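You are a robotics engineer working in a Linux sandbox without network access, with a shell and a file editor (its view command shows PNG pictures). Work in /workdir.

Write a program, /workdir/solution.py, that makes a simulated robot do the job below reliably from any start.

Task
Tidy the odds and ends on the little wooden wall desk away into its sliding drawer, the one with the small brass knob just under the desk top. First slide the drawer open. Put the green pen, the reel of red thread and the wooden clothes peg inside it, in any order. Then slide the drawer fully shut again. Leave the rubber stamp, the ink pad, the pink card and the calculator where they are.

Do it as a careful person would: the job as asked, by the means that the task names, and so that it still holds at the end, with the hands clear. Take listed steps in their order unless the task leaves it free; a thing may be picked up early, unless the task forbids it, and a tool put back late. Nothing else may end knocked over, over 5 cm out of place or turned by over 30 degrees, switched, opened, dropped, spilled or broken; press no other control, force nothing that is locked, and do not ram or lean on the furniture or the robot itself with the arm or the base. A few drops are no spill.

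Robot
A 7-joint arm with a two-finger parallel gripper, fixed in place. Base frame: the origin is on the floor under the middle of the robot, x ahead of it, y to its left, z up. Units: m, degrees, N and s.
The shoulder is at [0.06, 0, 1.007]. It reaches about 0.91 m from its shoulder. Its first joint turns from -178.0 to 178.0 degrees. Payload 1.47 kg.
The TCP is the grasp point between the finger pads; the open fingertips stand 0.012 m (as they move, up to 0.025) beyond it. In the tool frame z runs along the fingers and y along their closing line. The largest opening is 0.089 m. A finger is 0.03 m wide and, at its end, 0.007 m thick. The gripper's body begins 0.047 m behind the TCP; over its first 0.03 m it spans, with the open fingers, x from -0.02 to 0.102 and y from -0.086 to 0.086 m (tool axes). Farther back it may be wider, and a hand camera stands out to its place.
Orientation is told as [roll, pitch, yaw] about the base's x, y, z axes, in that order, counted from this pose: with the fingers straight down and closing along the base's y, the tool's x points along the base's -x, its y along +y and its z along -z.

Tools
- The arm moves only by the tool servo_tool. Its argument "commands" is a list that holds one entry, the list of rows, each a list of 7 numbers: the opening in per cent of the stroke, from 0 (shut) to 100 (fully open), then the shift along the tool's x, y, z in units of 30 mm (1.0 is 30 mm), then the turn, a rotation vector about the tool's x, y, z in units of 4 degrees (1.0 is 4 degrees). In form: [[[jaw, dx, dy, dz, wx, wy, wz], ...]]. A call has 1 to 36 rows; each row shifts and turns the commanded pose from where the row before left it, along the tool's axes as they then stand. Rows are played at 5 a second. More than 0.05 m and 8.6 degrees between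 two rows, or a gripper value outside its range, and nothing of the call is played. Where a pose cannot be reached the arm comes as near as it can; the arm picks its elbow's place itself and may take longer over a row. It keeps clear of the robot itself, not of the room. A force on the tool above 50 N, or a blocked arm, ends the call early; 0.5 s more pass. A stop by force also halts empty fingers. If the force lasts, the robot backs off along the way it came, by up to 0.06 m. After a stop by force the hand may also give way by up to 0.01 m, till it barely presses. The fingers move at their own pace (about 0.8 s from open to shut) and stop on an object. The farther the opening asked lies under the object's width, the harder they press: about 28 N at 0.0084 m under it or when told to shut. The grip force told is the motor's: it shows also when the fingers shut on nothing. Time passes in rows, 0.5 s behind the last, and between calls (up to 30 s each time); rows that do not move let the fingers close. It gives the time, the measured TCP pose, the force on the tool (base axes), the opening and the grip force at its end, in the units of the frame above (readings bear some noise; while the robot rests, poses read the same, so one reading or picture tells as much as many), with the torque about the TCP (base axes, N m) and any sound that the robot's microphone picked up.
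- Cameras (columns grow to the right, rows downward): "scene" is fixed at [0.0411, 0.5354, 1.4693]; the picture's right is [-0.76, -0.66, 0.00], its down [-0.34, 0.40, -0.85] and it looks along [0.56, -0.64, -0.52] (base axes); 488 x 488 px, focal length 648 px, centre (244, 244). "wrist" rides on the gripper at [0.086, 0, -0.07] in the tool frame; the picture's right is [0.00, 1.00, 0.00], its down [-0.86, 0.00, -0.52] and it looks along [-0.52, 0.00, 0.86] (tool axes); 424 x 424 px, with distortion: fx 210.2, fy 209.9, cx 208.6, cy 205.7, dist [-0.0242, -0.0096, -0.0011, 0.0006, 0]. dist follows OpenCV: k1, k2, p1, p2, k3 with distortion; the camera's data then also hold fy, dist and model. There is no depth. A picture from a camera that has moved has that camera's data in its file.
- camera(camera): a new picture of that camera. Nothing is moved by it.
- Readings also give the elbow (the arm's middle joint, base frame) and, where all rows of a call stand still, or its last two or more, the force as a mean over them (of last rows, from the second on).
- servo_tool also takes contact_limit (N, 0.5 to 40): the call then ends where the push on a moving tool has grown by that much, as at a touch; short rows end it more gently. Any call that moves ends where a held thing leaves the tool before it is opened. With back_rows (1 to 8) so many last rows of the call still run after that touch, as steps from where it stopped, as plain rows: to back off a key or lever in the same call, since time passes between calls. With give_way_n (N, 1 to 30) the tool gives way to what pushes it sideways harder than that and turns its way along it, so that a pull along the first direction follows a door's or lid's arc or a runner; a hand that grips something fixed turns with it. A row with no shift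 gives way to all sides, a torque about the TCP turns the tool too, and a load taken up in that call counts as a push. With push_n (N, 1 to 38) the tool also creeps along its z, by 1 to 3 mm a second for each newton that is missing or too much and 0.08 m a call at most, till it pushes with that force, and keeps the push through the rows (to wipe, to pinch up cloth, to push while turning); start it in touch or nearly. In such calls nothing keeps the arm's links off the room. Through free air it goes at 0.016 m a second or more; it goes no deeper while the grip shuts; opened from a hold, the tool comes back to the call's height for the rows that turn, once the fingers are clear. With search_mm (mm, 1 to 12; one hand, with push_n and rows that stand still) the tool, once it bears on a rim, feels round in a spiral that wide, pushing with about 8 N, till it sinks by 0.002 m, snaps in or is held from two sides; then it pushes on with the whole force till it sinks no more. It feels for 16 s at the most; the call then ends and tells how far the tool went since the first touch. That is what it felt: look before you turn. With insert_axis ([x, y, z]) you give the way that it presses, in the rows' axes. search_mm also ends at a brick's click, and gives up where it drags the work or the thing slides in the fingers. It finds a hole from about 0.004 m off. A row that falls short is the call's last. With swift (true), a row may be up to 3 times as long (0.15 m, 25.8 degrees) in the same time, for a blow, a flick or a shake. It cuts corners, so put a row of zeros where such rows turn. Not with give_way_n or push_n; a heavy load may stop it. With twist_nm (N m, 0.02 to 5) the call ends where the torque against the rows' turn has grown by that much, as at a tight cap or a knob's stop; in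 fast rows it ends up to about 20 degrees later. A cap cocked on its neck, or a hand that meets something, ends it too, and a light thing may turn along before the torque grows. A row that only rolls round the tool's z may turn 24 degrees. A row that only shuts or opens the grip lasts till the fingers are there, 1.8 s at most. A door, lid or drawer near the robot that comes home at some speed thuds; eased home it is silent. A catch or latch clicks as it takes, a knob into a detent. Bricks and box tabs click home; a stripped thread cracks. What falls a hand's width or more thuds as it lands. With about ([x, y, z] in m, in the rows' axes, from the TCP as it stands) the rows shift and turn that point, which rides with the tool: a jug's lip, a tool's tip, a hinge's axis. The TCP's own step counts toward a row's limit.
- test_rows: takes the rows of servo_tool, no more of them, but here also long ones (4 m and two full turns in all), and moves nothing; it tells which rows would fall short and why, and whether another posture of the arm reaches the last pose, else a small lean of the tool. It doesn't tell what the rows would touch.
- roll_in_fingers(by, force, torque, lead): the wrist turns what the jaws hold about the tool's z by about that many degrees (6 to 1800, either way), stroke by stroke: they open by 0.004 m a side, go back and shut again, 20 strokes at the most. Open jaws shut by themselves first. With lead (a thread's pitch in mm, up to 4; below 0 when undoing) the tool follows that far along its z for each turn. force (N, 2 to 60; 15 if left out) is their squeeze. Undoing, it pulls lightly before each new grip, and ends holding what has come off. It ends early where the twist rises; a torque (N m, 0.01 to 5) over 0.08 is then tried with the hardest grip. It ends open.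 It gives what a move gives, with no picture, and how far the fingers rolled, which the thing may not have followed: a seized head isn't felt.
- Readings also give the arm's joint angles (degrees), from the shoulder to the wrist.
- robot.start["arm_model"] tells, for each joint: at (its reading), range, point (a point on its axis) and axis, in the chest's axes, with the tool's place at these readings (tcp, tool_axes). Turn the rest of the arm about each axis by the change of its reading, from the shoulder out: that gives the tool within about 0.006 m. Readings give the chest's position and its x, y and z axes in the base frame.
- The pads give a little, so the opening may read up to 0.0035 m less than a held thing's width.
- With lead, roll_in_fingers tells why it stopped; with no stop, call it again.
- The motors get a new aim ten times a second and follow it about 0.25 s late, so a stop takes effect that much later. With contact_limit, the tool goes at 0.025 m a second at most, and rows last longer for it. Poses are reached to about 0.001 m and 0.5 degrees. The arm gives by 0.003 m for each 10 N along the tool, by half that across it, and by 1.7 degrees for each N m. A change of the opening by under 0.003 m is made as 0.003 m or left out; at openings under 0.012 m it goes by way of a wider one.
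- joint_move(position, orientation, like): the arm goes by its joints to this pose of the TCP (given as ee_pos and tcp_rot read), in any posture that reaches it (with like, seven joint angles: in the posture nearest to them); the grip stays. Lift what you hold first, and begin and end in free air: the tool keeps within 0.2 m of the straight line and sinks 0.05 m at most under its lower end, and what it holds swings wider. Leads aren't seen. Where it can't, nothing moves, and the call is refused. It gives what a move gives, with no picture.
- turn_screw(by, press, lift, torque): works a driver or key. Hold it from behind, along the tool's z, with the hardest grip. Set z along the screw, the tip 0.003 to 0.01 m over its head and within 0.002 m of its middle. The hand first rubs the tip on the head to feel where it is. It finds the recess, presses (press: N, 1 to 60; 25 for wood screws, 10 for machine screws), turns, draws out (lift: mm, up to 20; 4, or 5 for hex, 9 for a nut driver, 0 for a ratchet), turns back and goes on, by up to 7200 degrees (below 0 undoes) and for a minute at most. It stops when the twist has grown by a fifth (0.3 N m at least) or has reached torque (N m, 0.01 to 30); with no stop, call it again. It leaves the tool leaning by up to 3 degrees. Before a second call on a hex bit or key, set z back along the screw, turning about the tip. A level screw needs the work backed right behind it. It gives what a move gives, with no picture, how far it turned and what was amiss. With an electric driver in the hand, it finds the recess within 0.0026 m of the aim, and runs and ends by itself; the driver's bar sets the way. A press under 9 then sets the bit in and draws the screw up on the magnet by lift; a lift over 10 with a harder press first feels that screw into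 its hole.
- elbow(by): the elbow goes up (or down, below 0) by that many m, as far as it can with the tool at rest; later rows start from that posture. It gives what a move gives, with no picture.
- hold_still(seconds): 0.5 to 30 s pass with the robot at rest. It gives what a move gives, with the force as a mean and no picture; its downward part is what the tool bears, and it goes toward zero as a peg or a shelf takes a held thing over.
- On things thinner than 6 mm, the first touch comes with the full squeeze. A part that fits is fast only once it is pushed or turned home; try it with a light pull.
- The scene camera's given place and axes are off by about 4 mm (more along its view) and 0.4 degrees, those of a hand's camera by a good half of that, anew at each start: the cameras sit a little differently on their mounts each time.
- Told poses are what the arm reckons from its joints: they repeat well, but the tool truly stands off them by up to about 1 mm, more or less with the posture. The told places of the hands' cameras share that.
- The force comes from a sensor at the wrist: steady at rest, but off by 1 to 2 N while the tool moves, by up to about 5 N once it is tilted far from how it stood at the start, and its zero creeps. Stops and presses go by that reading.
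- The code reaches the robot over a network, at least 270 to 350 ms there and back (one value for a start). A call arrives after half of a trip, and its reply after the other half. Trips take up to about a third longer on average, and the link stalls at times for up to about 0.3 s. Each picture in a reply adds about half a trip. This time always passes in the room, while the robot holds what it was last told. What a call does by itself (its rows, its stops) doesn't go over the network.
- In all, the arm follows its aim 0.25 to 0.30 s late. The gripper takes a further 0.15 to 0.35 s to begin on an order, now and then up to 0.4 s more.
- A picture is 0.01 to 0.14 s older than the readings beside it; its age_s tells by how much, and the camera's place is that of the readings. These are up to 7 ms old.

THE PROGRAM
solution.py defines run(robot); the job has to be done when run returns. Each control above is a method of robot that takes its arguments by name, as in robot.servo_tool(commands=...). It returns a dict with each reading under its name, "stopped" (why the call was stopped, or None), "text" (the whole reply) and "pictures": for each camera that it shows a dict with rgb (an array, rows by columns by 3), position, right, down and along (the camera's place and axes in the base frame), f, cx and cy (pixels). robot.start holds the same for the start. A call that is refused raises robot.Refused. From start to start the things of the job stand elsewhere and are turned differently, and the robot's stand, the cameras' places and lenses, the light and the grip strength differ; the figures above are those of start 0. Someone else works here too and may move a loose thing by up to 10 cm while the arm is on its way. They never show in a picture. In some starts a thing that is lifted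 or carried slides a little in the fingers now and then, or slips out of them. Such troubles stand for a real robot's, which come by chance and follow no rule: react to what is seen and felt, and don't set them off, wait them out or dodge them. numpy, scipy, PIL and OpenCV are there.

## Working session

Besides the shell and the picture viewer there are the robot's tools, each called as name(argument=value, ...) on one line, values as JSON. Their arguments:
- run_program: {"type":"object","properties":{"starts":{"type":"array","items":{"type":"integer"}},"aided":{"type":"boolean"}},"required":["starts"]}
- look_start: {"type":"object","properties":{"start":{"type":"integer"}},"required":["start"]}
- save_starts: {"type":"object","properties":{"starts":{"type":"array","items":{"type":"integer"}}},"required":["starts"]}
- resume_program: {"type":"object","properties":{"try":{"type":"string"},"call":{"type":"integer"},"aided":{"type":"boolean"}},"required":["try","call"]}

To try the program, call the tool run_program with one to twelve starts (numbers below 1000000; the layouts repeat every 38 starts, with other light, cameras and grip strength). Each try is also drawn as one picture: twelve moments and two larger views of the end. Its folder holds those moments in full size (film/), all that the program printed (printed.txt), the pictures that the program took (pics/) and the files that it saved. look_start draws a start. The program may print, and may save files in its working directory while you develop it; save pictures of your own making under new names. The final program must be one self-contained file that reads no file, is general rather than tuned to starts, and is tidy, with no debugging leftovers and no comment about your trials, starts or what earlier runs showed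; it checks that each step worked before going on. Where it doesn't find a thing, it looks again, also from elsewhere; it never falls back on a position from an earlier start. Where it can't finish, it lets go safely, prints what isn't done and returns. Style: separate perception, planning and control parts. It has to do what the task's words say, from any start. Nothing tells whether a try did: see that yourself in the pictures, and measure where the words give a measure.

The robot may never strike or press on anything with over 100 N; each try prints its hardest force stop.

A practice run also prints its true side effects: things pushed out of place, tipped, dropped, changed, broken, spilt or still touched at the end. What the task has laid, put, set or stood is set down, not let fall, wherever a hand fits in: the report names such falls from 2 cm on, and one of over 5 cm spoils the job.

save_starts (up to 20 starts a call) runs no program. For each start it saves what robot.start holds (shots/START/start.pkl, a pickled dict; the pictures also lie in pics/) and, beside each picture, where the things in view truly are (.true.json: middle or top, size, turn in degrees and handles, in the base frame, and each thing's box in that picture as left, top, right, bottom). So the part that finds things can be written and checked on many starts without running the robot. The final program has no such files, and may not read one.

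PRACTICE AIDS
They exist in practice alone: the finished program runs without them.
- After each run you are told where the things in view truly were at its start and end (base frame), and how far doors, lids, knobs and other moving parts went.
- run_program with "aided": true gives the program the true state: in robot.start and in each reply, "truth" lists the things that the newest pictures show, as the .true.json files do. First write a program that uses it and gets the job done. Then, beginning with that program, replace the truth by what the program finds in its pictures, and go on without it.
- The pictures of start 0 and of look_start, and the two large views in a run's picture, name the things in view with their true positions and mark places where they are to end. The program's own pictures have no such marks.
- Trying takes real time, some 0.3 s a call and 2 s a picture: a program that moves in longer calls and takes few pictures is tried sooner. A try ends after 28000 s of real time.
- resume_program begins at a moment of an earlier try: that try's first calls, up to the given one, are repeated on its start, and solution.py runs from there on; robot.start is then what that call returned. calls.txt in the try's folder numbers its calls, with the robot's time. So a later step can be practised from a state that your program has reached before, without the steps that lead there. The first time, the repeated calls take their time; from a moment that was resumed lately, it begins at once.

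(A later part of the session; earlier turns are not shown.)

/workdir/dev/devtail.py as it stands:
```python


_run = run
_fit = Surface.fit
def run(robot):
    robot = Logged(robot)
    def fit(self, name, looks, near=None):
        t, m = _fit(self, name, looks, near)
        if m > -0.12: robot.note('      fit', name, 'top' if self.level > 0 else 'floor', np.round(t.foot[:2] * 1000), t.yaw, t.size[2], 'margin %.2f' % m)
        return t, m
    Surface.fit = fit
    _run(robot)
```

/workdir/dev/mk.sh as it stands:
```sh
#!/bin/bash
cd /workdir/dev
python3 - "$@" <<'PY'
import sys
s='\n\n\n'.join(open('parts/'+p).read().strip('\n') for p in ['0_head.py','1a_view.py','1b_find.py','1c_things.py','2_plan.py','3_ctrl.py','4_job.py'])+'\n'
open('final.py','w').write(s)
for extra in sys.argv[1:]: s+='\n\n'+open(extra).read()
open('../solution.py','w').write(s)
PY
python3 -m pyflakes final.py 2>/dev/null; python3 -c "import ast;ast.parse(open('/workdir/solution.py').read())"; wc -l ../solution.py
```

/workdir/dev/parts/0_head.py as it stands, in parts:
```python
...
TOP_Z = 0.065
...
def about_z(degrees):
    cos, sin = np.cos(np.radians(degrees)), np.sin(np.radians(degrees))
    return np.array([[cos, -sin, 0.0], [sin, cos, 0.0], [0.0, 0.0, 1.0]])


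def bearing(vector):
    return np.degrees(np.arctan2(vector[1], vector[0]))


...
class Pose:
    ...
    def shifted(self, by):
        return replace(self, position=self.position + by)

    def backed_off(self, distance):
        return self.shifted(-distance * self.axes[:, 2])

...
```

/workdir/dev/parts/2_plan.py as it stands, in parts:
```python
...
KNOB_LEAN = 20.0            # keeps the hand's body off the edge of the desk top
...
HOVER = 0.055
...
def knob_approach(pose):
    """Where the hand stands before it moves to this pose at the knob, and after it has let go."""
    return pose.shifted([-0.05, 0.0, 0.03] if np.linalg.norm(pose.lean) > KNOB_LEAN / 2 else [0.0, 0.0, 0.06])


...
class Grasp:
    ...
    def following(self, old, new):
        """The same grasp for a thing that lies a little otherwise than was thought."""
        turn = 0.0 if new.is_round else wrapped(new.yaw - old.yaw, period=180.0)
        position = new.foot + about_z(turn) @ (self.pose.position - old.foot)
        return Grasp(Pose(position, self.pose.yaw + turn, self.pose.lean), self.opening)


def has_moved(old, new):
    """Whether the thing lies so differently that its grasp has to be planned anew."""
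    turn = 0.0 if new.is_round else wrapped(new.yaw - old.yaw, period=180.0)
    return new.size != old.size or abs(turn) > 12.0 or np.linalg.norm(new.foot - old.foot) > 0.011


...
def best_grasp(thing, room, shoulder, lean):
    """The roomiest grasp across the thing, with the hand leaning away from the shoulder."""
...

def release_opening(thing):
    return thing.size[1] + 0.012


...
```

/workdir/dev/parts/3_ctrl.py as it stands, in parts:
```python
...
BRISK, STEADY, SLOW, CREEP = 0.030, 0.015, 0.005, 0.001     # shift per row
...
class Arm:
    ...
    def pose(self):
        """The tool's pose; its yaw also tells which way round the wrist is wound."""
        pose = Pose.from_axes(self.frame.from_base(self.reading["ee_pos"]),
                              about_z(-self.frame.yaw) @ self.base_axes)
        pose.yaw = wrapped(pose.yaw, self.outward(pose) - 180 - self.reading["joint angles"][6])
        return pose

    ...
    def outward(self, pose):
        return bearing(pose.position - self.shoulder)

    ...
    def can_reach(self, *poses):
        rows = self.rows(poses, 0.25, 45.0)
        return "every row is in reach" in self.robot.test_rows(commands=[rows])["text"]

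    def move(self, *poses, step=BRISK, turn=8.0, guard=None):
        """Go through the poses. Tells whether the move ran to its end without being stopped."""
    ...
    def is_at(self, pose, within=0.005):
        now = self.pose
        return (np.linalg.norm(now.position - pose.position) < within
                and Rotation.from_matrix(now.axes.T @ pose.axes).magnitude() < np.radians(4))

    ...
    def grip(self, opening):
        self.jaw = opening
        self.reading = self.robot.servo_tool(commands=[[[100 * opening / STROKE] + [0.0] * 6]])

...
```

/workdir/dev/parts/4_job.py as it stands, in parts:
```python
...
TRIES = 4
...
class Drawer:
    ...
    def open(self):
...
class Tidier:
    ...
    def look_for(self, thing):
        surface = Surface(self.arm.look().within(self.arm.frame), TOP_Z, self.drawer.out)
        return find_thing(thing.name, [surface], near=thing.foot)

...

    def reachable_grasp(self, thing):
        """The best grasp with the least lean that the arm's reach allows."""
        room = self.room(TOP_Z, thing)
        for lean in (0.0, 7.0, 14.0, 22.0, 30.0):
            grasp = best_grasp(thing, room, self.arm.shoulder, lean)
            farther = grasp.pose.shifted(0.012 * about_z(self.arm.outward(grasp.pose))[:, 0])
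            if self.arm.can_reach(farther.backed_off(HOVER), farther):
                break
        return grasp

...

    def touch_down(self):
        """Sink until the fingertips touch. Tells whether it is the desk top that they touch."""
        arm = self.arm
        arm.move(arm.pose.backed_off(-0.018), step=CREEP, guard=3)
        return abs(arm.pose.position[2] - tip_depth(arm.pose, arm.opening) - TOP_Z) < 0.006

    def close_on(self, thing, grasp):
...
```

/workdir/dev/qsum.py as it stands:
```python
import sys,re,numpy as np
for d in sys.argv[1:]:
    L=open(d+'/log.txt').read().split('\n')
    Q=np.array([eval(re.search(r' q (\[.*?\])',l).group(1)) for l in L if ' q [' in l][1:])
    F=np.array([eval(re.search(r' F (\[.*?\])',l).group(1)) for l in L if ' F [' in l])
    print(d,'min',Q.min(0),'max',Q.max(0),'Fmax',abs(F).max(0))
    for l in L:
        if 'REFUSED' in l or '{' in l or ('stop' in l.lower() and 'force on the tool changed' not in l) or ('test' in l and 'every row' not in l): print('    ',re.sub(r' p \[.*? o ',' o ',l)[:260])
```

run_program(starts=[14,4,7,9], aided=true)

```text
start 14: the program ran to its end; ended at 259 s after 119 calls; force stops 0; side effects: none; picture: runs/008_start14/film.png
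truly, at the start (base frame, m): order desk drawer middle [0.723, 0.07, 0.782], slid to 0.0 (shut 0.0, open 0.203); pen middle [0.67, -0.03, 0.865], turned -80.0 degrees; thread reel middle [0.67, 0.09, 0.88], turned 0.0 degrees; clothes peg middle [0.67, 0.17, 0.865], turned 0.0 degrees
truly, at the end (base frame, m): order desk drawer middle [0.723, 0.07, 0.782], slid to 0.0 (shut 0.0, open 0.203); index card middle [0.785, 0.025, 0.867], turned 90.0 degrees; ink pad middle [0.83, 0.14, 0.868], turned -90.0 degrees; calculator middle [0.81, -0.09, 0.87], turned -84.0 degrees; rubber stamp middle [0.84, 0.26, 0.899], turned -90.0 degrees; ceiling fan regulator middle [0.859, 0.15, 1.25], turned to 0.0 degrees (shut 0.0, open 240.0)
truly, parts that move: order desk drawer slides from 0 (shut) to 203 (open) mm: 0 at the start, 0 to 187 on the way, 0 at the end; ceiling fan regulator turns from 0 (shut) to 240 (open) degrees: 0 at the start, 0 to 0 on the way, 0 at the end
Done: the pen, the clothes peg and the thread reel are in the shut drawer.

start 4: the program ran to its end; ended at 257 s after 120 calls; force stops 0; side effects: none; picture: runs/008_start4/film.png
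truly, at the start (base frame, m): order desk drawer middle [0.723, 0.17, 0.782], slid to 0.0 (shut 0.0, open 0.203); pen middle [0.67, 0.07, 0.865], turned -80.0 degrees; thread reel middle [0.67, 0.19, 0.88], turned 0.0 degrees; clothes peg middle [0.67, 0.27, 0.865], turned 0.0 degrees; rice dispenser lid middle [0.713, -0.54, 1.108], turned to -0.0 degrees (shut 0.0, open 84.0)
truly, at the end (base frame, m): order desk drawer middle [0.723, 0.17, 0.782], slid to 0.0 (shut 0.0, open 0.203); index card middle [0.785, 0.125, 0.867], turned 90.0 degrees; ink pad middle [0.83, 0.24, 0.868], turned -90.0 degrees; calculator middle [0.81, 0.01, 0.87], turned -84.0 degrees; rubber stamp middle [0.84, 0.36, 0.899], turned -90.0 degrees
truly, parts that move: order desk drawer slides from 0 (shut) to 203 (open) mm: 0 at the start, 0 to 188.6 on the way, 0 at the end; rice dispenser lid turns from 0 (shut) to 84 (open) degrees: -0 at the start, -0 to -0 on the way, -0 at the end
Done: the pen, the clothes peg and the thread reel are in the shut drawer.

start 7: the program ran to its end; ended at 282 s after 123 calls; force stops 0; side effects: none; picture: runs/008_start7/film.png
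truly, at the start (base frame, m): order desk drawer middle [0.455, -0.426, 0.782], slid to 0.0 (shut 0.0, open 0.203); pen middle [0.347, -0.459, 0.865], turned -125.0 degrees; thread reel middle [0.431, -0.375, 0.88], turned -45.0 degrees; clothes peg middle [0.488, -0.318, 0.865], turned -45.0 degrees
truly, at the end (base frame, m): order desk drawer middle [0.455, -0.426, 0.782], slid to 0.0 (shut 0.0, open 0.203); index card middle [0.467, -0.502, 0.867], turned 45.0 degrees; ink pad middle [0.58, -0.452, 0.868], turned -135.0 degrees; calculator middle [0.403, -0.601, 0.87], turned -129.0 degrees; rubber stamp middle [0.672, -0.374, 0.899], turned -135.0 degrees; ceiling fan regulator middle [0.608, -0.466, 1.25], turned to 0.0 degrees (shut 0.0, open 240.0)
truly, parts that move: order desk drawer slides from 0 (shut) to 203 (open) mm: 0 at the start, 0 to 188.5 on the way, 0 at the end; ceiling fan regulator turns from 0 (shut) to 240 (open) degrees: 0 at the start, 0 to 0 on the way, 0 at the end; wash room light switch turns from -7 (shut) to 7 (open) degrees: 7 at the start, 7 to 7 on the way, 7 at the end; work light switch turns from -7 (shut) to 7 (open) degrees: 7 at the start, 7 to 7 on the way, 7 at the end; sink light switch turns from -7 (shut) to 7 (open) degrees: -7 at the start, -7 to -7 on the way, -7 at the end
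Done: the pen, the clothes peg and the thread reel are in the shut drawer.

start 9: the program ran to its end; ended at 262 s after 127 calls; force stops 0; side effects: none; picture: runs/008_start9/film.png
truly, at the start (base frame, m): order desk drawer middle [0.773, 0.17, 0.782], slid to 0.0 (shut 0.0, open 0.203); pen middle [0.72, 0.07, 0.865], turned -80.0 degrees; thread reel middle [0.72, 0.19, 0.88], turned 0.0 degrees; clothes peg middle [0.72, 0.27, 0.865], turned 0.0 degrees
truly, at the end (base frame, m): order desk drawer middle [0.773, 0.17, 0.782], slid to -0.0 (shut 0.0, open 0.203); thread reel middle [0.72, 0.19, 0.88], turned 0.0 degrees; index card middle [0.835, 0.125, 0.867], turned 90.0 degrees; ink pad middle [0.88, 0.24, 0.868], turned -90.0 degrees; calculator middle [0.86, 0.01, 0.87], turned -84.0 degrees; rubber stamp middle [0.89, 0.36, 0.899], turned -90.0 degrees
truly, parts that move: order desk drawer slides from 0 (shut) to 203 (open) mm: 0 at the start, 0 to 187.7 on the way, -0 at the end
Not done: the thread reel is not known to be in the drawer.
```

```bash
cd /workdir; cat > dev/lg.sh <<'EOF'
#!/bin/bash
sed -n "$2p" $1/log.txt | sed -E 's/ q \[[^]]*\]//; s/stopped in row ([0-9]+): the force on the.*ask /STOP\1 /; s/\] \[[^]]*\] F/] F/; s/every row is in reach/ok/' | cut -c1-${3:-150}
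EOF
chmod +x dev/lg.sh; dev/lg.sh runs/008_start9 '28,145'
```

```text
28 leave_knob/sight_knob/look camera wrist
29 survey/look_at/move 54.2 p [0.6226, 0.1678, 0.9928] F [-0.2, 0.0, -0.1] o 0.0888  
30 survey/look_at/look camera wrist
31 survey/look_at/move 56.3 p [0.692, 0.1675, 1.0316] F [-0.2, 0.1, -0.5] o 0.0888  
32 survey/look_at/look camera wrist
      fit pen top [  64. -100.] 275.0 0.01 margin 0.54
      fit clothes peg top [ 64. 100.] 0.0 0.01 margin 0.42
      fit thread reel top [62. 20.] 0.0 0.04 margin 0.27
33 pick_up/reachable_grasp/can_reach test ok
34 tidy/pick_up/move 65.1 p [0.7263, 0.0673, 0.9399] F [-0.2, -0.5, 0.3] o 0.0411  
35 pick_up/look_for/look camera wrist
      fit pen top [  60. -100.] 280.0 0.01 margin 0.63
36 tidy/pick_up/move 67.5 p [0.7219, 0.069, 0.9319] F [0.1, -0.2, 0.1] o 0.0411  
37 tidy/pick_up/move 70.0 p [0.7224, 0.0683, 0.8929] F [-0.1, 0.0, 0.0] o 0.0411  
38 pick_up/touch_down/move 73.4 p [0.7224, 0.0678, 0.8843] F [0.0, 0.2, 0.5] o 0.0411 STOP13 
39 pick_up/look_for/look camera wrist
      fit pen top [  60. -102.] 280.0 0.01 margin 0.62
40 close_on/shift/move 75.6 p [0.7227, 0.0678, 0.8865] F [-0.3, 0.0, -0.2] o 0.0411  
41 pick_up/close_on/grip 77.3 p [0.7227, 0.0678, 0.8862] F [-0.1, 0.0, -0.1] o 0.01  
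42 carry_in/<genexpr>/can_reach test ok
43 tidy/carry_in/move 81.2 p [0.7224, 0.068, 0.9044] F [0.1, 0.0, -0.4] o 0.01  
44 tidy/carry_in/move 84.3 p [0.576, 0.0649, 0.9039] F [-0.1, -0.1, -0.3] o 0.01  
45 carry_in/lower/move 89.4 p [0.5759, 0.0645, 0.8014] F [0.0, 0.1, -0.2] o 0.01  
46 carry_in/lower/move 93.6 p [0.5767, 0.0645, 0.7881] F [-0.4, -0.2, 0.2] o 0.01 STOP16 
47 carry_in/let_go/grip 95.1 p [0.5767, 0.0645, 0.788] F [-0.3, 0.0, 0.0] o 0.0229  
48 carry_in/let_go/move 97.0 p [0.5759, 0.0645, 0.8384] F [-0.3, -0.1, -0.1] o 0.0229  
49 tidy/rise/move 98.6 p [0.5749, 0.0648, 0.952] F [0.0, 0.0, -0.3] o 0.0229  
50 survey/look_at/move 101.9 p [0.6232, 0.1675, 0.992] F [0.0, -0.4, -0.4] o 0.0884  
51 survey/look_at/look camera wrist
52 survey/look_at/move 103.9 p [0.693, 0.1682, 1.0323] F [-0.3, 0.0, -0.5] o 0.0884  
53 survey/look_at/look camera wrist
      fit pen floor [ -82. -102.] 270.0 0.01 margin 0.58
      fit clothes peg top [ 62. 100.] 0.0 0.01 margin 0.43
      fit thread reel top [62. 20.] 0.0 0.04 margin 0.27
54 pick_up/reachable_grasp/can_reach test would fall short: row 1, 2 (row 1: the arm is stretched; short by 0.039 m and 3.0 degrees; no clear posture 
55 pick_up/reachable_grasp/can_reach test ok
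56 tidy/pick_up/move 111.2 p [0.7153, 0.265, 0.9407] F [-0.2, 0.6, -0.1] o 0.0429  
57 pick_up/look_for/look camera wrist
      fit clothes peg top [ 62. 100.] 0.0 0.01 margin 0.44
58 tidy/pick_up/move 113.4 p [0.7152, 0.2647, 0.9346] F [0.0, 0.0, -0.1] o 0.0429  
59 tidy/pick_up/move 116.0 p [0.7206, 0.2662, 0.8945] F [-0.4, -0.2, -0.2] o 0.0429  
60 pick_up/touch_down/move 119.3 p [0.7222, 0.2663, 0.8867] F [-0.3, 0.2, 0.7] o 0.0429 STOP12 
61 pick_up/look_for/look camera wrist
      fit clothes peg top [ 62. 102.] 0.0 0.01 margin 0.16
62 close_on/shift/move 121.2 p [0.7221, 0.2664, 0.8883] F [0.1, 0.0, 0.4] o 0.0429  
63 pick_up/close_on/grip 122.8 p [0.722, 0.2664, 0.8883] F [-0.1, 0.0, 0.1] o 0.0126  
64 carry_in/<genexpr>/can_reach test ok
65 tidy/carry_in/move 126.8 p [0.722, 0.2665, 0.906] F [-0.1, 0.3, -0.4] o 0.0126  
66 tidy/carry_in/move 131.7 p [0.6018, 0.1654, 0.9067] F [-0.3, 0.2, 0.0] o 0.0126  
67 carry_in/lower/move 136.9 p [0.6021, 0.1669, 0.8029] F [-0.4, 0.0, -0.3] o 0.0126  
68 carry_in/lower/move 140.8 p [0.6015, 0.1662, 0.7906] F [-0.2, -0.2, 0.7] o 0.0126 STOP15 
69 carry_in/let_go/grip 142.7 p [0.6015, 0.1662, 0.7906] F [-0.2, -0.2, 0.2] o 0.0252  
70 carry_in/let_go/move 144.5 p [0.5993, 0.1718, 0.8397] F [-0.1, 0.4, -0.1] o 0.0252  
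71 tidy/rise/move 146.3 p [0.599, 0.1716, 0.9522] F [-0.2, -0.1, -0.1] o 0.0252  
72 survey/look_at/move 149.8 p [0.6231, 0.1674, 0.9928] F [0.2, 0.1, 0.0] o 0.0888  
73 survey/look_at/look camera wrist
74 survey/look_at/move 151.8 p [0.6927, 0.1688, 1.0332] F [-0.3, 0.1, 0.1] o 0.0888  
75 survey/look_at/look camera wrist
      fit pen floor [ -82. -102.] 270.0 0.01 margin 0.58
      fit clothes peg floor [-56.  -2.] 90.0 0.01 margin 0.40
      fit thread reel top [62. 20.] 0.0 0.04 margin 0.26
76 pick_up/reachable_grasp/can_reach test ok
77 tidy/pick_up/move 160.4 p [0.7208, 0.1863, 0.9949] F [0.2, -0.1, -0.2] o 0.0588  {'out of reach, approached as far as the arm can': 'row 13 (row 13
78 pick_up/look_for/look camera wrist
      fit thread reel top [60. 16.] 0.0 0.04 margin 0.20
79 survey/look_at/move 164.4 p [0.6218, 0.1685, 0.9924] F [-0.1, 0.0, 0.2] o 0.0888  
80 survey/look_at/look camera wrist
81 survey/look_at/move 166.5 p [0.693, 0.1668, 1.0324] F [0.1, 0.3, -0.4] o 0.0888  
82 survey/look_at/look camera wrist
      fit pen floor [ -82. -100.] 270.0 0.01 margin 0.55
      fit clothes peg floor [-58.  -2.] 90.0 0.01 margin 0.43
      fit thread reel top [62. 20.] 0.0 0.04 margin 0.25
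83 pick_up/reachable_grasp/can_reach test ok
84 tidy/pick_up/move 174.8 p [0.7206, 0.1856, 0.9954] F [0.0, -0.1, -0.2] o 0.0588  {'out of reach, approached as far as the arm can': 'row 13 (row 13
85 pick_up/look_for/look camera wrist
      fit thread reel top [60. 16.] 0.0 0.04 margin 0.21
86 survey/look_at/move 178.9 p [0.6215, 0.1683, 0.9926] F [0.0, 0.0, 0.3] o 0.0888  
87 survey/look_at/look camera wrist
88 survey/look_at/move 181.1 p [0.6931, 0.168, 1.0334] F [0.1, 0.2, 0.2] o 0.0888  
89 survey/look_at/look camera wrist
      fit pen floor [ -84. -100.] 270.0 0.01 margin 0.56
      fit clothes peg floor [-58.  -2.] 90.0 0.01 margin 0.44
      fit thread reel top [62. 20.] 0.0 0.04 margin 0.27
90 pick_up/reachable_grasp/can_reach test ok
91 tidy/pick_up/move 189.5 p [0.7191, 0.1865, 0.9947] F [0.0, 0.1, 0.1] o 0.0588  {'out of reach, approached as far as the arm can': 'row 13 (row 13: 
92 pick_up/look_for/look camera wrist
      fit thread reel top [60. 16.] 0.0 0.04 margin 0.21
93 survey/look_at/move 193.4 p [0.6222, 0.1676, 0.9915] F [0.0, 0.4, -0.2] o 0.0888  
94 survey/look_at/look camera wrist
95 survey/look_at/move 195.4 p [0.6931, 0.1675, 1.0334] F [-0.1, 0.2, 0.0] o 0.0888  
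96 survey/look_at/look camera wrist
      fit pen floor [ -82. -102.] 270.0 0.01 margin 0.56
      fit clothes peg floor [-58.  -4.] 90.0 0.01 margin 0.39
      fit thread reel top [62. 20.] 0.0 0.04 margin 0.25
97 pick_up/reachable_grasp/can_reach test ok
98 tidy/pick_up/move 203.6 p [0.7201, 0.1865, 0.9953] F [0.1, 0.5, 0.0] o 0.0588  {'out of reach, approached as far as the arm can': 'row 13 (row 13: 
99 pick_up/look_for/look camera wrist
      fit thread reel top [60. 16.] 0.0 0.04 margin 0.21
100 survey/look_at/move 207.6 p [0.6219, 0.168, 0.9919] F [0.0, 0.1, -0.4] o 0.0888  
101 survey/look_at/look camera wrist
102 survey/look_at/move 209.7 p [0.693, 0.1673, 1.0327] F [-0.3, 0.1, 0.4] o 0.0888  
103 survey/look_at/look camera wrist
      fit pen floor [ -84. -100.] 270.0 0.01 margin 0.56
      fit clothes peg floor [-58.  -2.] 90.0 0.01 margin 0.43
      fit thread reel top [62. 20.] 0.0 0.04 margin 0.26
104 run/shut/move 216.2 p [0.5928, 0.1686, 0.9525] F [0.1, -0.1, -0.2] o 0.0462  
105 shut/sight_knob/move 218.2 p [0.4634, 0.1704, 0.9347] F [0.1, -0.4, -0.1] o 0.0462  
106 shut/sight_knob/look camera wrist
107 shut/take_knob/move 220.5 p [0.414, 0.1701, 0.8351] F [-0.2, -0.2, 0.0] o 0.0462  
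108 shut/take_knob/move 223.8 p [0.465, 0.1711, 0.8054] F [-0.1, 0.0, -0.1] o 0.0462  
109 take_knob/grip_knob/grip 225.5 p [0.4648, 0.1712, 0.8056] F [-0.1, 0.4, 0.1] o 0.0215  
110 grip_knob/shift/move 226.6 p [0.4648, 0.1712, 0.8056] F [-0.1, 0.4, 0.1] o 0.0215  
111 slide/shift/move 229.1 p [0.4963, 0.1711, 0.8053] F [-12.2, -1.3, 5.9] o 0.0215  
112 slide/shift/move 231.6 p [0.5324, 0.1712, 0.8057] F [-12.0, -1.2, 1.1] o 0.0215  
113 slide/shift/move 234.1 p [0.5715, 0.1711, 0.8055] F [-11.3, -1.5, -0.6] o 0.0215  
114 regrip/shift/move 235.1 p [0.5716, 0.1711, 0.8055] F [-6.9, -0.6, -1.2] o 0.0215  
115 shut/regrip/grip 237.0 p [0.5717, 0.1711, 0.8056] F [0.0, -0.3, 0.1] o 0.0344  
116 shut/regrip/move 239.1 p [0.5705, 0.1703, 0.8048] F [-3.2, -0.3, -1.8] o 0.034  
```

```bash
cd /workdir; python3 dev/qsum.py runs/008*| cut -c1-220; dev/lg.sh runs/008_start14 '1,62' 130; grep -h "press_home" runs/008*/log.txt | sed -E 's/ q \[[^]]*\]//; s/stopped in row.*got//' | cut -c1-170
```

```text
runs/008_start14 min [   9  -18  -33   74  -50   14 -166] max [ 42  39   1 156  18  87   7] Fmax [15.4  3.4  7.1]
runs/008_start4 min [  16   -9  -25   59  -46   22 -163] max [ 48  45   9 147  14  86 -68] Fmax [15.2  3.7  6.8]
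     114 press_home/shift/move 247.3 o 0.0216 q [37, 25, -17, 119, -27, 25, -136] stopped in row 33: the force on the tool changed by as much as was ask {'heard': 'thud'}
runs/008_start7 min [ -83  -41  -46  103  -12   12 -161] max [  2  22  29 173  68  93 166] Fmax [7.8 7.1 5.2]
runs/008_start9 min [   5    0  -33   20  -45   22 -167] max [ 48  60  18 138  18  98 -74] Fmax [12.2  2.6  5.9]
     54 pick_up/reachable_grasp/can_reach test would fall short: row 1, 2 (row 1: the arm is stretched; short by 0.039 m and 3.0 degrees; no clear posture reaches the last pose from here; it does w
     77 tidy/pick_up/move 160.4 o 0.0588 q [20, 58, -20, 25, 17, 97, -85]  {'out of reach, approached as far as the arm can': 'row 13 (row 13: the arm is stretched; short by 0.005 m and 7.0 degrees)'}
     84 tidy/pick_up/move 174.8 o 0.0588 q [21, 58, -21, 27, 18, 96, -85]  {'out of reach, approached as far as the arm can': 'row 13 (row 13: the arm is stretched; short by 0.005 m and 7.0 degrees)'}
     91 tidy/pick_up/move 189.5 o 0.0588 q [19, 58, -11, 25, 9, 96, -83]  {'out of reach, approached as far as the arm can': 'row 13 (row 13: the arm is stretched; short by 0.004 m and 5.0 degrees)'}
     98 tidy/pick_up/move 203.6 o 0.0588 q [16, 60, -3, 20, 3, 98, -81]  {'out of reach, approached as far as the arm can': 'row 13 (row 13: the arm is stretched; short by 0.004 m and 5.0 degrees)'}
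1 measure_desk/swing_to/move 3.1 p [0.4418, 0.0947, 1.1149] F [0.0, -0.4, 0.1] o 0.0887  
2 measure_desk/swing_to/straighten 9.8 p [0.4423, 0.095, 1.1152] F [-0.1, 0.0, 0.1] o 0.0887  
3 <genexpr>/measure_desk/look camera wrist
4 <genexpr>/measure_desk/move 15.2 p [0.5394, 0.0659, 0.9541] F [0.4, -0.2, 0.1] o 0.0461  
5 <genexpr>/measure_desk/move 16.7 p [0.6044, 0.0702, 0.9384] F [0.3, -0.2, 0.1] o 0.0461  
6 <genexpr>/measure_desk/look camera wrist
7 <genexpr>/measure_desk/move 18.9 p [0.5475, 0.0708, 0.8375] F [-0.2, -0.1, 0.5] o 0.0461  
8 <genexpr>/measure_desk/look camera wrist
9 open/take_knob/move 20.5 p [0.549, 0.0704, 0.8352] F [0.1, 0.1, 0.3] o 0.0461  
10 open/take_knob/move 23.8 p [0.5993, 0.0713, 0.8056] F [0.0, 0.1, 0.4] o 0.0461  
11 take_knob/grip_knob/grip 26.0 p [0.5989, 0.0725, 0.8052] F [0.3, 2.8, 0.5] o 0.0216  
12 grip_knob/shift/move 27.1 p [0.5989, 0.0725, 0.8052] F [0.3, 3.1, 0.4] o 0.0216  
13 slide/shift/move 29.1 p [0.5772, 0.0726, 0.8051] F [15.0, 2.0, -0.1] o 0.0216  
14 slide/shift/move 31.5 p [0.5453, 0.0724, 0.8052] F [15.0, 1.2, 0.0] o 0.0216  
15 slide/shift/move 33.7 p [0.5139, 0.0723, 0.805] F [14.5, 2.2, -0.5] o 0.0216  
16 regrip/shift/move 34.9 p [0.5138, 0.0723, 0.805] F [8.0, 1.3, 0.5] o 0.0216  
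17 open/regrip/grip 37.2 p [0.5138, 0.0722, 0.805] F [0.4, 0.3, 0.5] o 0.0344  
18 open/regrip/move 39.3 p [0.5147, 0.0737, 0.8071] F [0.1, 0.0, -0.1] o 0.0344  
19 regrip/grip_knob/grip 41.0 p [0.5134, 0.0733, 0.8072] F [-1.1, -2.5, 0.8] o 0.0216  
20 grip_knob/shift/move 42.1 p [0.5134, 0.0733, 0.8072] F [-1.0, -2.3, 0.8] o 0.0216  
21 slide/shift/move 44.6 p [0.4849, 0.0728, 0.8071] F [15.0, -2.6, -1.4] o 0.0216  
22 slide/shift/move 47.0 p [0.4475, 0.0728, 0.8072] F [14.3, -3.4, -2.7] o 0.0216  
23 slide/shift/move 49.5 p [0.4111, 0.0731, 0.8071] F [14.8, -1.3, -1.9] o 0.0216  
24 leave_knob/shift/move 50.6 p [0.411, 0.0731, 0.8072] F [8.0, -2.2, 0.1] o 0.0216  
25 open/leave_knob/grip 52.6 p [0.411, 0.0732, 0.8072] F [0.2, -0.2, 0.0] o 0.0464  
26 open/leave_knob/move 54.3 p [0.3562, 0.0729, 0.8369] F [0.0, -0.1, 0.1] o 0.0464  
27 leave_knob/sight_knob/move 56.0 p [0.4114, 0.0732, 0.9385] F [0.2, 0.0, -0.2] o 0.0464  
28 leave_knob/sight_knob/look camera wrist
29 survey/look_at/move 58.6 p [0.5693, 0.07, 0.9949] F [-0.3, 0.0, 0.0] o 0.0887  
30 survey/look_at/look camera wrist
31 survey/look_at/move 60.6 p [0.6391, 0.0701, 1.0356] F [-0.2, -0.3, 0.4] o 0.0887  
32 survey/look_at/look camera wrist
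      fit pen top [  64. -102.] 280.0 0.01 margin 0.55
      fit clothes peg top [ 60. 100.] 0.0 0.01 margin 0.43
      fit thread reel top [62. 18.] 0.0 0.04 margin 0.25
33 pick_up/reachable_grasp/can_reach test ok
34 tidy/pick_up/move 69.2 p [0.6722, -0.0314, 0.9405] F [-0.1, -0.3, -0.3] o 0.0409  
35 pick_up/look_for/look camera wrist
      fit pen top [ 60. -98.] 280.0 0.01 margin 0.59
36 tidy/pick_up/move 71.7 p [0.6688, -0.0275, 0.9355] F [-0.2, -0.3, 0.0] o 0.0409  
37 tidy/pick_up/move 74.4 p [0.669, -0.0273, 0.895] F [0.0, 0.0, 0.4] o 0.0409  
38 pick_up/touch_down/move 77.9 p [0.669, -0.0276, 0.8841] F [-0.1, -0.4, 0.7] o 0.0409 STOP14 
39 pick_up/look_for/look camera wrist
      fit pen top [  62. -102.] 280.0 0.01 margin 0.62
40 close_on/shift/move 80.2 p [0.6689, -0.0276, 0.8865] F [-0.2, -0.3, -0.1] o 0.0409  
41 pick_up/close_on/grip 82.0 p [0.6689, -0.0276, 0.8862] F [-0.2, -0.3, -0.1] o 0.0101  
42 carry_in/<genexpr>/can_reach test ok
43 tidy/carry_in/move 85.8 p [0.6688, -0.0276, 0.9042] F [-0.3, -0.2, -0.3] o 0.0101  
44 tidy/carry_in/move 88.9 p [0.5208, -0.0304, 0.905] F [0.1, -0.2, 0.0] o 0.0101  
45 carry_in/lower/move 94.0 p [0.5205, -0.0305, 0.8002] F [-0.3, -0.3, 0.0] o 0.0101  
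46 carry_in/lower/move 97.9 p [0.5208, -0.0305, 0.7879] F [-0.3, -0.4, 0.3] o 0.0101 STOP15 
47 carry_in/let_go/grip 99.4 p [0.5207, -0.0305, 0.7879] F [-0.3, -0.5, 0.1] o 0.0229  
48 carry_in/let_go/move 101.5 p [0.5203, -0.0306, 0.8377] F [-0.3, -0.3, -0.2] o 0.0229  
49 tidy/rise/move 103.2 p [0.5199, -0.0309, 0.9555] F [-0.4, -0.5, -0.1] o 0.0229  
50 survey/look_at/move 106.3 p [0.5696, 0.0714, 0.9947] F [-0.4, -0.6, -0.3] o 0.0887  
51 survey/look_at/look camera wrist
52 survey/look_at/move 108.3 p [0.6395, 0.069, 1.0345] F [-0.2, -0.3, 0.1] o 0.0887  
53 survey/look_at/look camera wrist
      fit pen floor [ -88. -104.] 270.0 0.01 margin 0.56
      fit clothes peg top [ 60. 100.] 0.0 0.01 margin 0.43
      fit thread reel top [62. 18.] 0.0 0.04 margin 0.27
54 pick_up/reachable_grasp/can_reach test ok
113 press_home/shift/move 250.4 p [0.6014, 0.0733, 0.8088] [-12.6, -18.6, 4.1] F [-0.9, 0.4, 0.5] o 0.0216 stopped in row 29: the force on the tool changed by as much as 
114 press_home/shift/move 247.3 p [0.6006, 0.1719, 0.8068] [-12.6, -19.6, 4.3] F [1.8, 1.5, -2.0] o 0.0216 stopped in row 33: the force on the tool changed by as much as 
117 press_home/shift/move 272.9 p [0.3645, -0.3383, 0.8037] [12.5, -19.1, -48.9] F [-1.2, -0.3, 0.5] o 0.0218 stopped in row 31: the force on the tool changed by as much 
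121 press_home/shift/move 253.0 p [0.6516, 0.171, 0.8058] [-12.6, -19.6, 4.3] F [-0.6, 0.4, -0.1] o 0.0215 stopped in row 26: the force on the tool changed by as much as 
```

View /workdir/runs/008_start14/film.png

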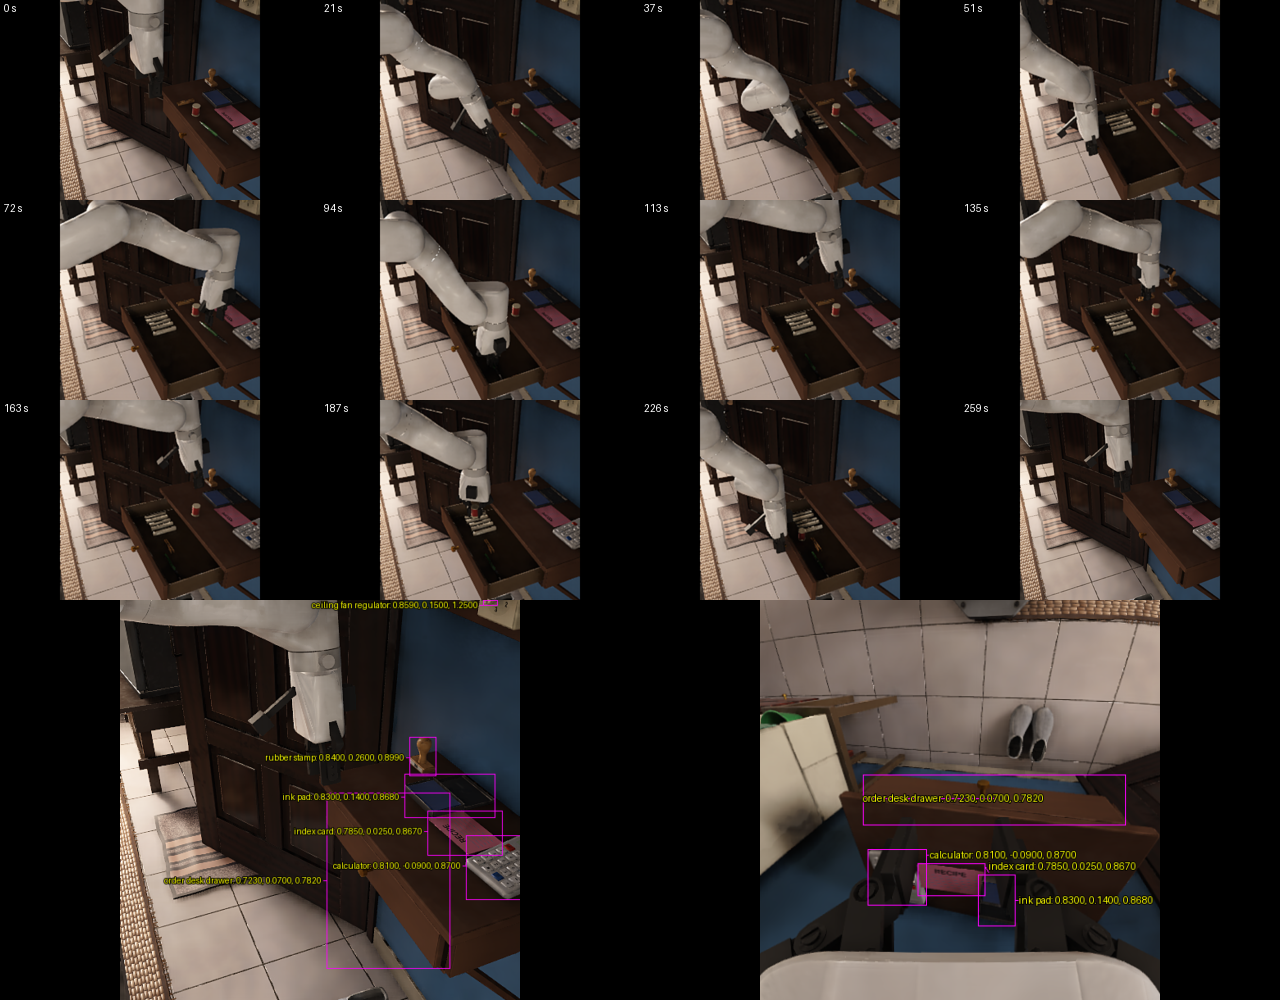

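```bash
cd /workdir/dev; python3 - <<'EOF'
p='parts/2_plan.py'; s=open(p).read()
s=s.replace("if np.linalg.norm(pose.lean) > KNOB_LEAN / 2 else","if pose.lean[0] > KNOB_LEAN / 2 else")
s=s.replace('''def release_opening(''','''def grasp_approach(pose, shoulder):
    """Poses that bring the hand over the tallest things and down to hover over a grasp."""
    inward = -about_z(bearing(pose.position - shoulder))[:, 0]
    return [pose.backed_off(2 * HOVER).shifted(0.025 * inward), pose.backed_off(HOVER)]


def release_opening(''')
open(p,'w').write(s)
p='parts/4_job.py'; s=open(p).read()
i=s.index("    def reachable_grasp"); j=s.index("    def touch_down")
s=s[:i]+'''    def reachable_grasp(self, thing, reserve):
        """The best grasp with the least lean that leaves the arm this reserve of reach."""
        arm, room = self.arm, self.room(TOP_Z, thing)
        for lean in (0.0, 7.0, 14.0, 22.0, 30.0):
            grasp = best_grasp(thing, room, arm.shoulder, lean)
            farther = grasp.pose.shifted(reserve * about_z(arm.outward(grasp.pose))[:, 0])
            if arm.can_reach(*grasp_approach(farther, arm.shoulder), farther):
                break
        return grasp

    def pick_up(self, thing):
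        """Grip the thing. It may get moved, so it is looked at from above and again before the grip.

        Gives the thing as it lay when gripped, or None."""
        arm, reserve = self.arm, 0.015
        for _ in range(TRIES):
            grasp = self.reachable_grasp(thing, reserve)
            approach = grasp_approach(grasp.pose, arm.shoulder)
            arm.jaw = grasp.opening
            arm.move(*approach)
            if not arm.is_at(approach[-1], 0.01):
                reserve += 0.02
                continue
            seen = self.look_for(thing)
            if seen is None:
                return None
            if not has_moved(thing, seen):
                grasp, thing = grasp.following(thing, seen), seen
                landed = (arm.move(grasp.pose.backed_off(HOVER - 0.008), grasp.pose.backed_off(0.009),
                                   step=SLOW, guard=4) and self.touch_down())
                seen = self.look_for(thing) or thing
                if landed and not has_moved(thing, seen) and self.close_on(seen, grasp):
                    return seen
                arm.move(grasp.pose.backed_off(HOVER), step=2 * SLOW)
            thing = seen
        return None

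'''+s[j:]
open(p,'w').write(s)
EOF
./mk.sh logwrap.py devtail.py
```

```text
1198 ../solution.py
```

run_program(starts=[9,17,1,2,3,5], aided=true)

```text
start 9: the program ran to its end; ended at 252 s after 118 calls; force stops 0; side effects: none; picture: runs/009_start9/film.png
truly, at the start (base frame, m): order desk drawer middle [0.773, 0.17, 0.782], slid to 0.0 (shut 0.0, open 0.203); pen middle [0.72, 0.07, 0.865], turned -80.0 degrees; thread reel middle [0.72, 0.19, 0.88], turned 0.0 degrees; clothes peg middle [0.72, 0.27, 0.865], turned 0.0 degrees
truly, at the end (base frame, m): order desk drawer middle [0.773, 0.17, 0.782], slid to 0.0 (shut 0.0, open 0.203); index card middle [0.835, 0.125, 0.867], turned 90.0 degrees; ink pad middle [0.88, 0.24, 0.868], turned -90.0 degrees; calculator middle [0.86, 0.01, 0.87], turned -84.0 degrees; rubber stamp middle [0.89, 0.36, 0.899], turned -90.0 degrees
truly, parts that move: order desk drawer slides from 0 (shut) to 203 (open) mm: 0 at the start, 0 to 186.3 on the way, 0 at the end
Done: the pen, the clothes peg and the thread reel are in the shut drawer.

start 17: the program ran to its end; ended at 264 s after 123 calls; force stops 0; side effects: none; picture: runs/009_start17/film.png
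truly, at the start (base frame, m): order desk drawer middle [0.391, 0.49, 0.782], slid to 0.0 (shut 0.0, open 0.203); pen middle [0.424, 0.382, 0.865], turned -35.0 degrees; thread reel middle [0.339, 0.467, 0.88], turned 45.0 degrees; clothes peg middle [0.283, 0.523, 0.865], turned 45.0 degrees; index card middle [0.467, 0.502, 0.867], turned 135.0 degrees; ink pad middle [0.417, 0.615, 0.868], turned -45.0 degrees; rubber stamp middle [0.339, 0.707, 0.899], turned -45.0 degrees; calculator middle [0.566, 0.438, 0.87], turned -39.0 degrees
truly, at the end (base frame, m): order desk drawer middle [0.391, 0.49, 0.782], slid to -0.0 (shut 0.0, open 0.203); index card middle [0.467, 0.502, 0.867], turned 135.0 degrees; ink pad middle [0.417, 0.615, 0.868], turned -45.0 degrees; calculator middle [0.566, 0.438, 0.87], turned -39.0 degrees; rubber stamp middle [0.339, 0.707, 0.899], turned -45.0 degrees
truly, parts that move: order desk drawer slides from 0 (shut) to 203 (open) mm: 0 at the start, 0 to 189.7 on the way, -0 at the end
Done: the pen, the clothes peg and the thread reel are in the shut drawer.

start 1: the program ran to its end; ended at 279 s after 133 calls; force stops 0; side effects: none; picture: runs/009_start1/film.png
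truly, at the start (base frame, m): order desk drawer middle [0.723, 0.22, 0.782], slid to 0.0 (shut 0.0, open 0.203); pen middle [0.67, 0.12, 0.865], turned -80.0 degrees; thread reel middle [0.67, 0.24, 0.88], turned 0.0 degrees; clothes peg middle [0.67, 0.32, 0.865], turned 0.0 degrees
truly, at the end (base frame, m): order desk drawer middle [0.723, 0.22, 0.782], slid to 0.0 (shut 0.0, open 0.203); index card middle [0.785, 0.175, 0.867], turned 90.0 degrees; ink pad middle [0.83, 0.29, 0.868], turned -90.0 degrees; calculator middle [0.81, 0.06, 0.87], turned -84.0 degrees
truly, parts that move: order desk drawer slides from 0 (shut) to 203 (open) mm: 0 at the start, 0 to 187.7 on the way, 0 at the end
Done: the pen, the clothes peg and the thread reel are in the shut drawer.

start 2: the program ran to its end; ended at 251 s after 119 calls; force stops 0; side effects: none; picture: runs/009_start2/film.png
truly, at the start (base frame, m): order desk drawer middle [0.673, 0.07, 0.782], slid to 0.0 (shut 0.0, open 0.203); pen middle [0.62, -0.03, 0.865], turned -80.0 degrees; thread reel middle [0.62, 0.09, 0.88], turned 0.0 degrees; clothes peg middle [0.62, 0.17, 0.865], turned 0.0 degrees
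truly, at the end (base frame, m): order desk drawer middle [0.673, 0.07, 0.782], slid to 0.0 (shut 0.0, open 0.203); index card middle [0.735, 0.025, 0.867], turned 90.0 degrees; ink pad middle [0.78, 0.14, 0.868], turned -90.0 degrees; calculator middle [0.76, -0.09, 0.87], turned -84.0 degrees; rubber stamp middle [0.79, 0.26, 0.899], turned -90.0 degrees
truly, parts that move: order desk drawer slides from 0 (shut) to 203 (open) mm: 0 at the start, 0 to 191.2 on the way, 0 at the end
Done: the pen, the clothes peg and the thread reel are in the shut drawer.

start 3: the program ran to its end; ended at 257 s after 117 calls; force stops 0; side effects: none; picture: runs/009_start3/film.png
truly, at the start (base frame, m): order desk drawer middle [0.773, 0.12, 0.782], slid to 0.0 (shut 0.0, open 0.203); pen middle [0.72, 0.02, 0.865], turned -80.0 degrees; thread reel middle [0.72, 0.14, 0.88], turned 0.0 degrees; clothes peg middle [0.72, 0.22, 0.865], turned 0.0 degrees
truly, at the end (base frame, m): order desk drawer middle [0.773, 0.12, 0.782], slid to 0.0 (shut 0.0, open 0.203); index card middle [0.835, 0.075, 0.867], turned 90.0 degrees; ink pad middle [0.88, 0.19, 0.868], turned -90.0 degrees; calculator middle [0.86, -0.04, 0.87], turned -84.0 degrees
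truly, parts that move: order desk drawer slides from 0 (shut) to 203 (open) mm: 0 at the start, 0 to 188.1 on the way, 0 at the end
Done: the pen, the clothes peg and the thread reel are in the shut drawer.

start 5: the program ran to its end; ended at 262 s after 116 calls; force stops 0; side effects: none; picture: runs/009_start5/film.png
truly, at the start (base frame, m): order desk drawer middle [0.773, 0.07, 0.782], slid to 0.0 (shut 0.0, open 0.203); pen middle [0.72, -0.03, 0.865], turned -80.0 degrees; thread reel middle [0.72, 0.09, 0.88], turned 0.0 degrees; clothes peg middle [0.72, 0.17, 0.865], turned 0.0 degrees
truly, at the end (base frame, m): order desk drawer middle [0.773, 0.07, 0.782], slid to 0.0 (shut 0.0, open 0.203); index card middle [0.835, 0.025, 0.867], turned 90.0 degrees; ink pad middle [0.88, 0.14, 0.868], turned -90.0 degrees; calculator middle [0.86, -0.09, 0.87], turned -84.0 degrees
truly, parts that move: order desk drawer slides from 0 (shut) to 203 (open) mm: 0 at the start, 0 to 185.3 on the way, 0 at the end
Done: the pen, the clothes peg and the thread reel are in the shut drawer.
```

```bash
cd /workdir; ls; ls runs | tail -30; wc -l dev/parts/*.py; cat dev/mk.sh
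```

```text
dev
mont.py
pics
runs
shots
solution.py
start0
summ.py
002_start1
003_start16
004_start0
004_start17
004_start2
004_start7
004_start9
005_start0
005_start7
005_start9
006_start12
006_start14
006_start17
006_start4
006_start7
006_start8
007_start14
008_start14
008_start4
008_start7
008_start9
009_start1
009_start17
009_start2
009_start3
009_start5
009_start9
  159 dev/parts/0_head.py
   71 dev/parts/1a_view.py
   80 dev/parts/1b_find.py
  161 dev/parts/1c_things.py
  205 dev/parts/2_plan.py
  131 dev/parts/3_ctrl.py
  337 dev/parts/4_job.py
 1144 total
#!/bin/bash
cd /workdir/dev
python3 - "$@" <<'PY'
import sys
s='\n\n\n'.join(open('parts/'+p).read().strip('\n') for p in ['0_head.py','1a_view.py','1b_find.py','1c_things.py','2_plan.py','3_ctrl.py','4_job.py'])+'\n'
open('final.py','w').write(s)
for extra in sys.argv[1:]: s+='\n\n'+open(extra).read()
open('../solution.py','w').write(s)
PY
python3 -m pyflakes final.py 2>/dev/null; python3 -c "import ast;ast.parse(open('/workdir/solution.py').read())"; wc -l ../solution.py
```

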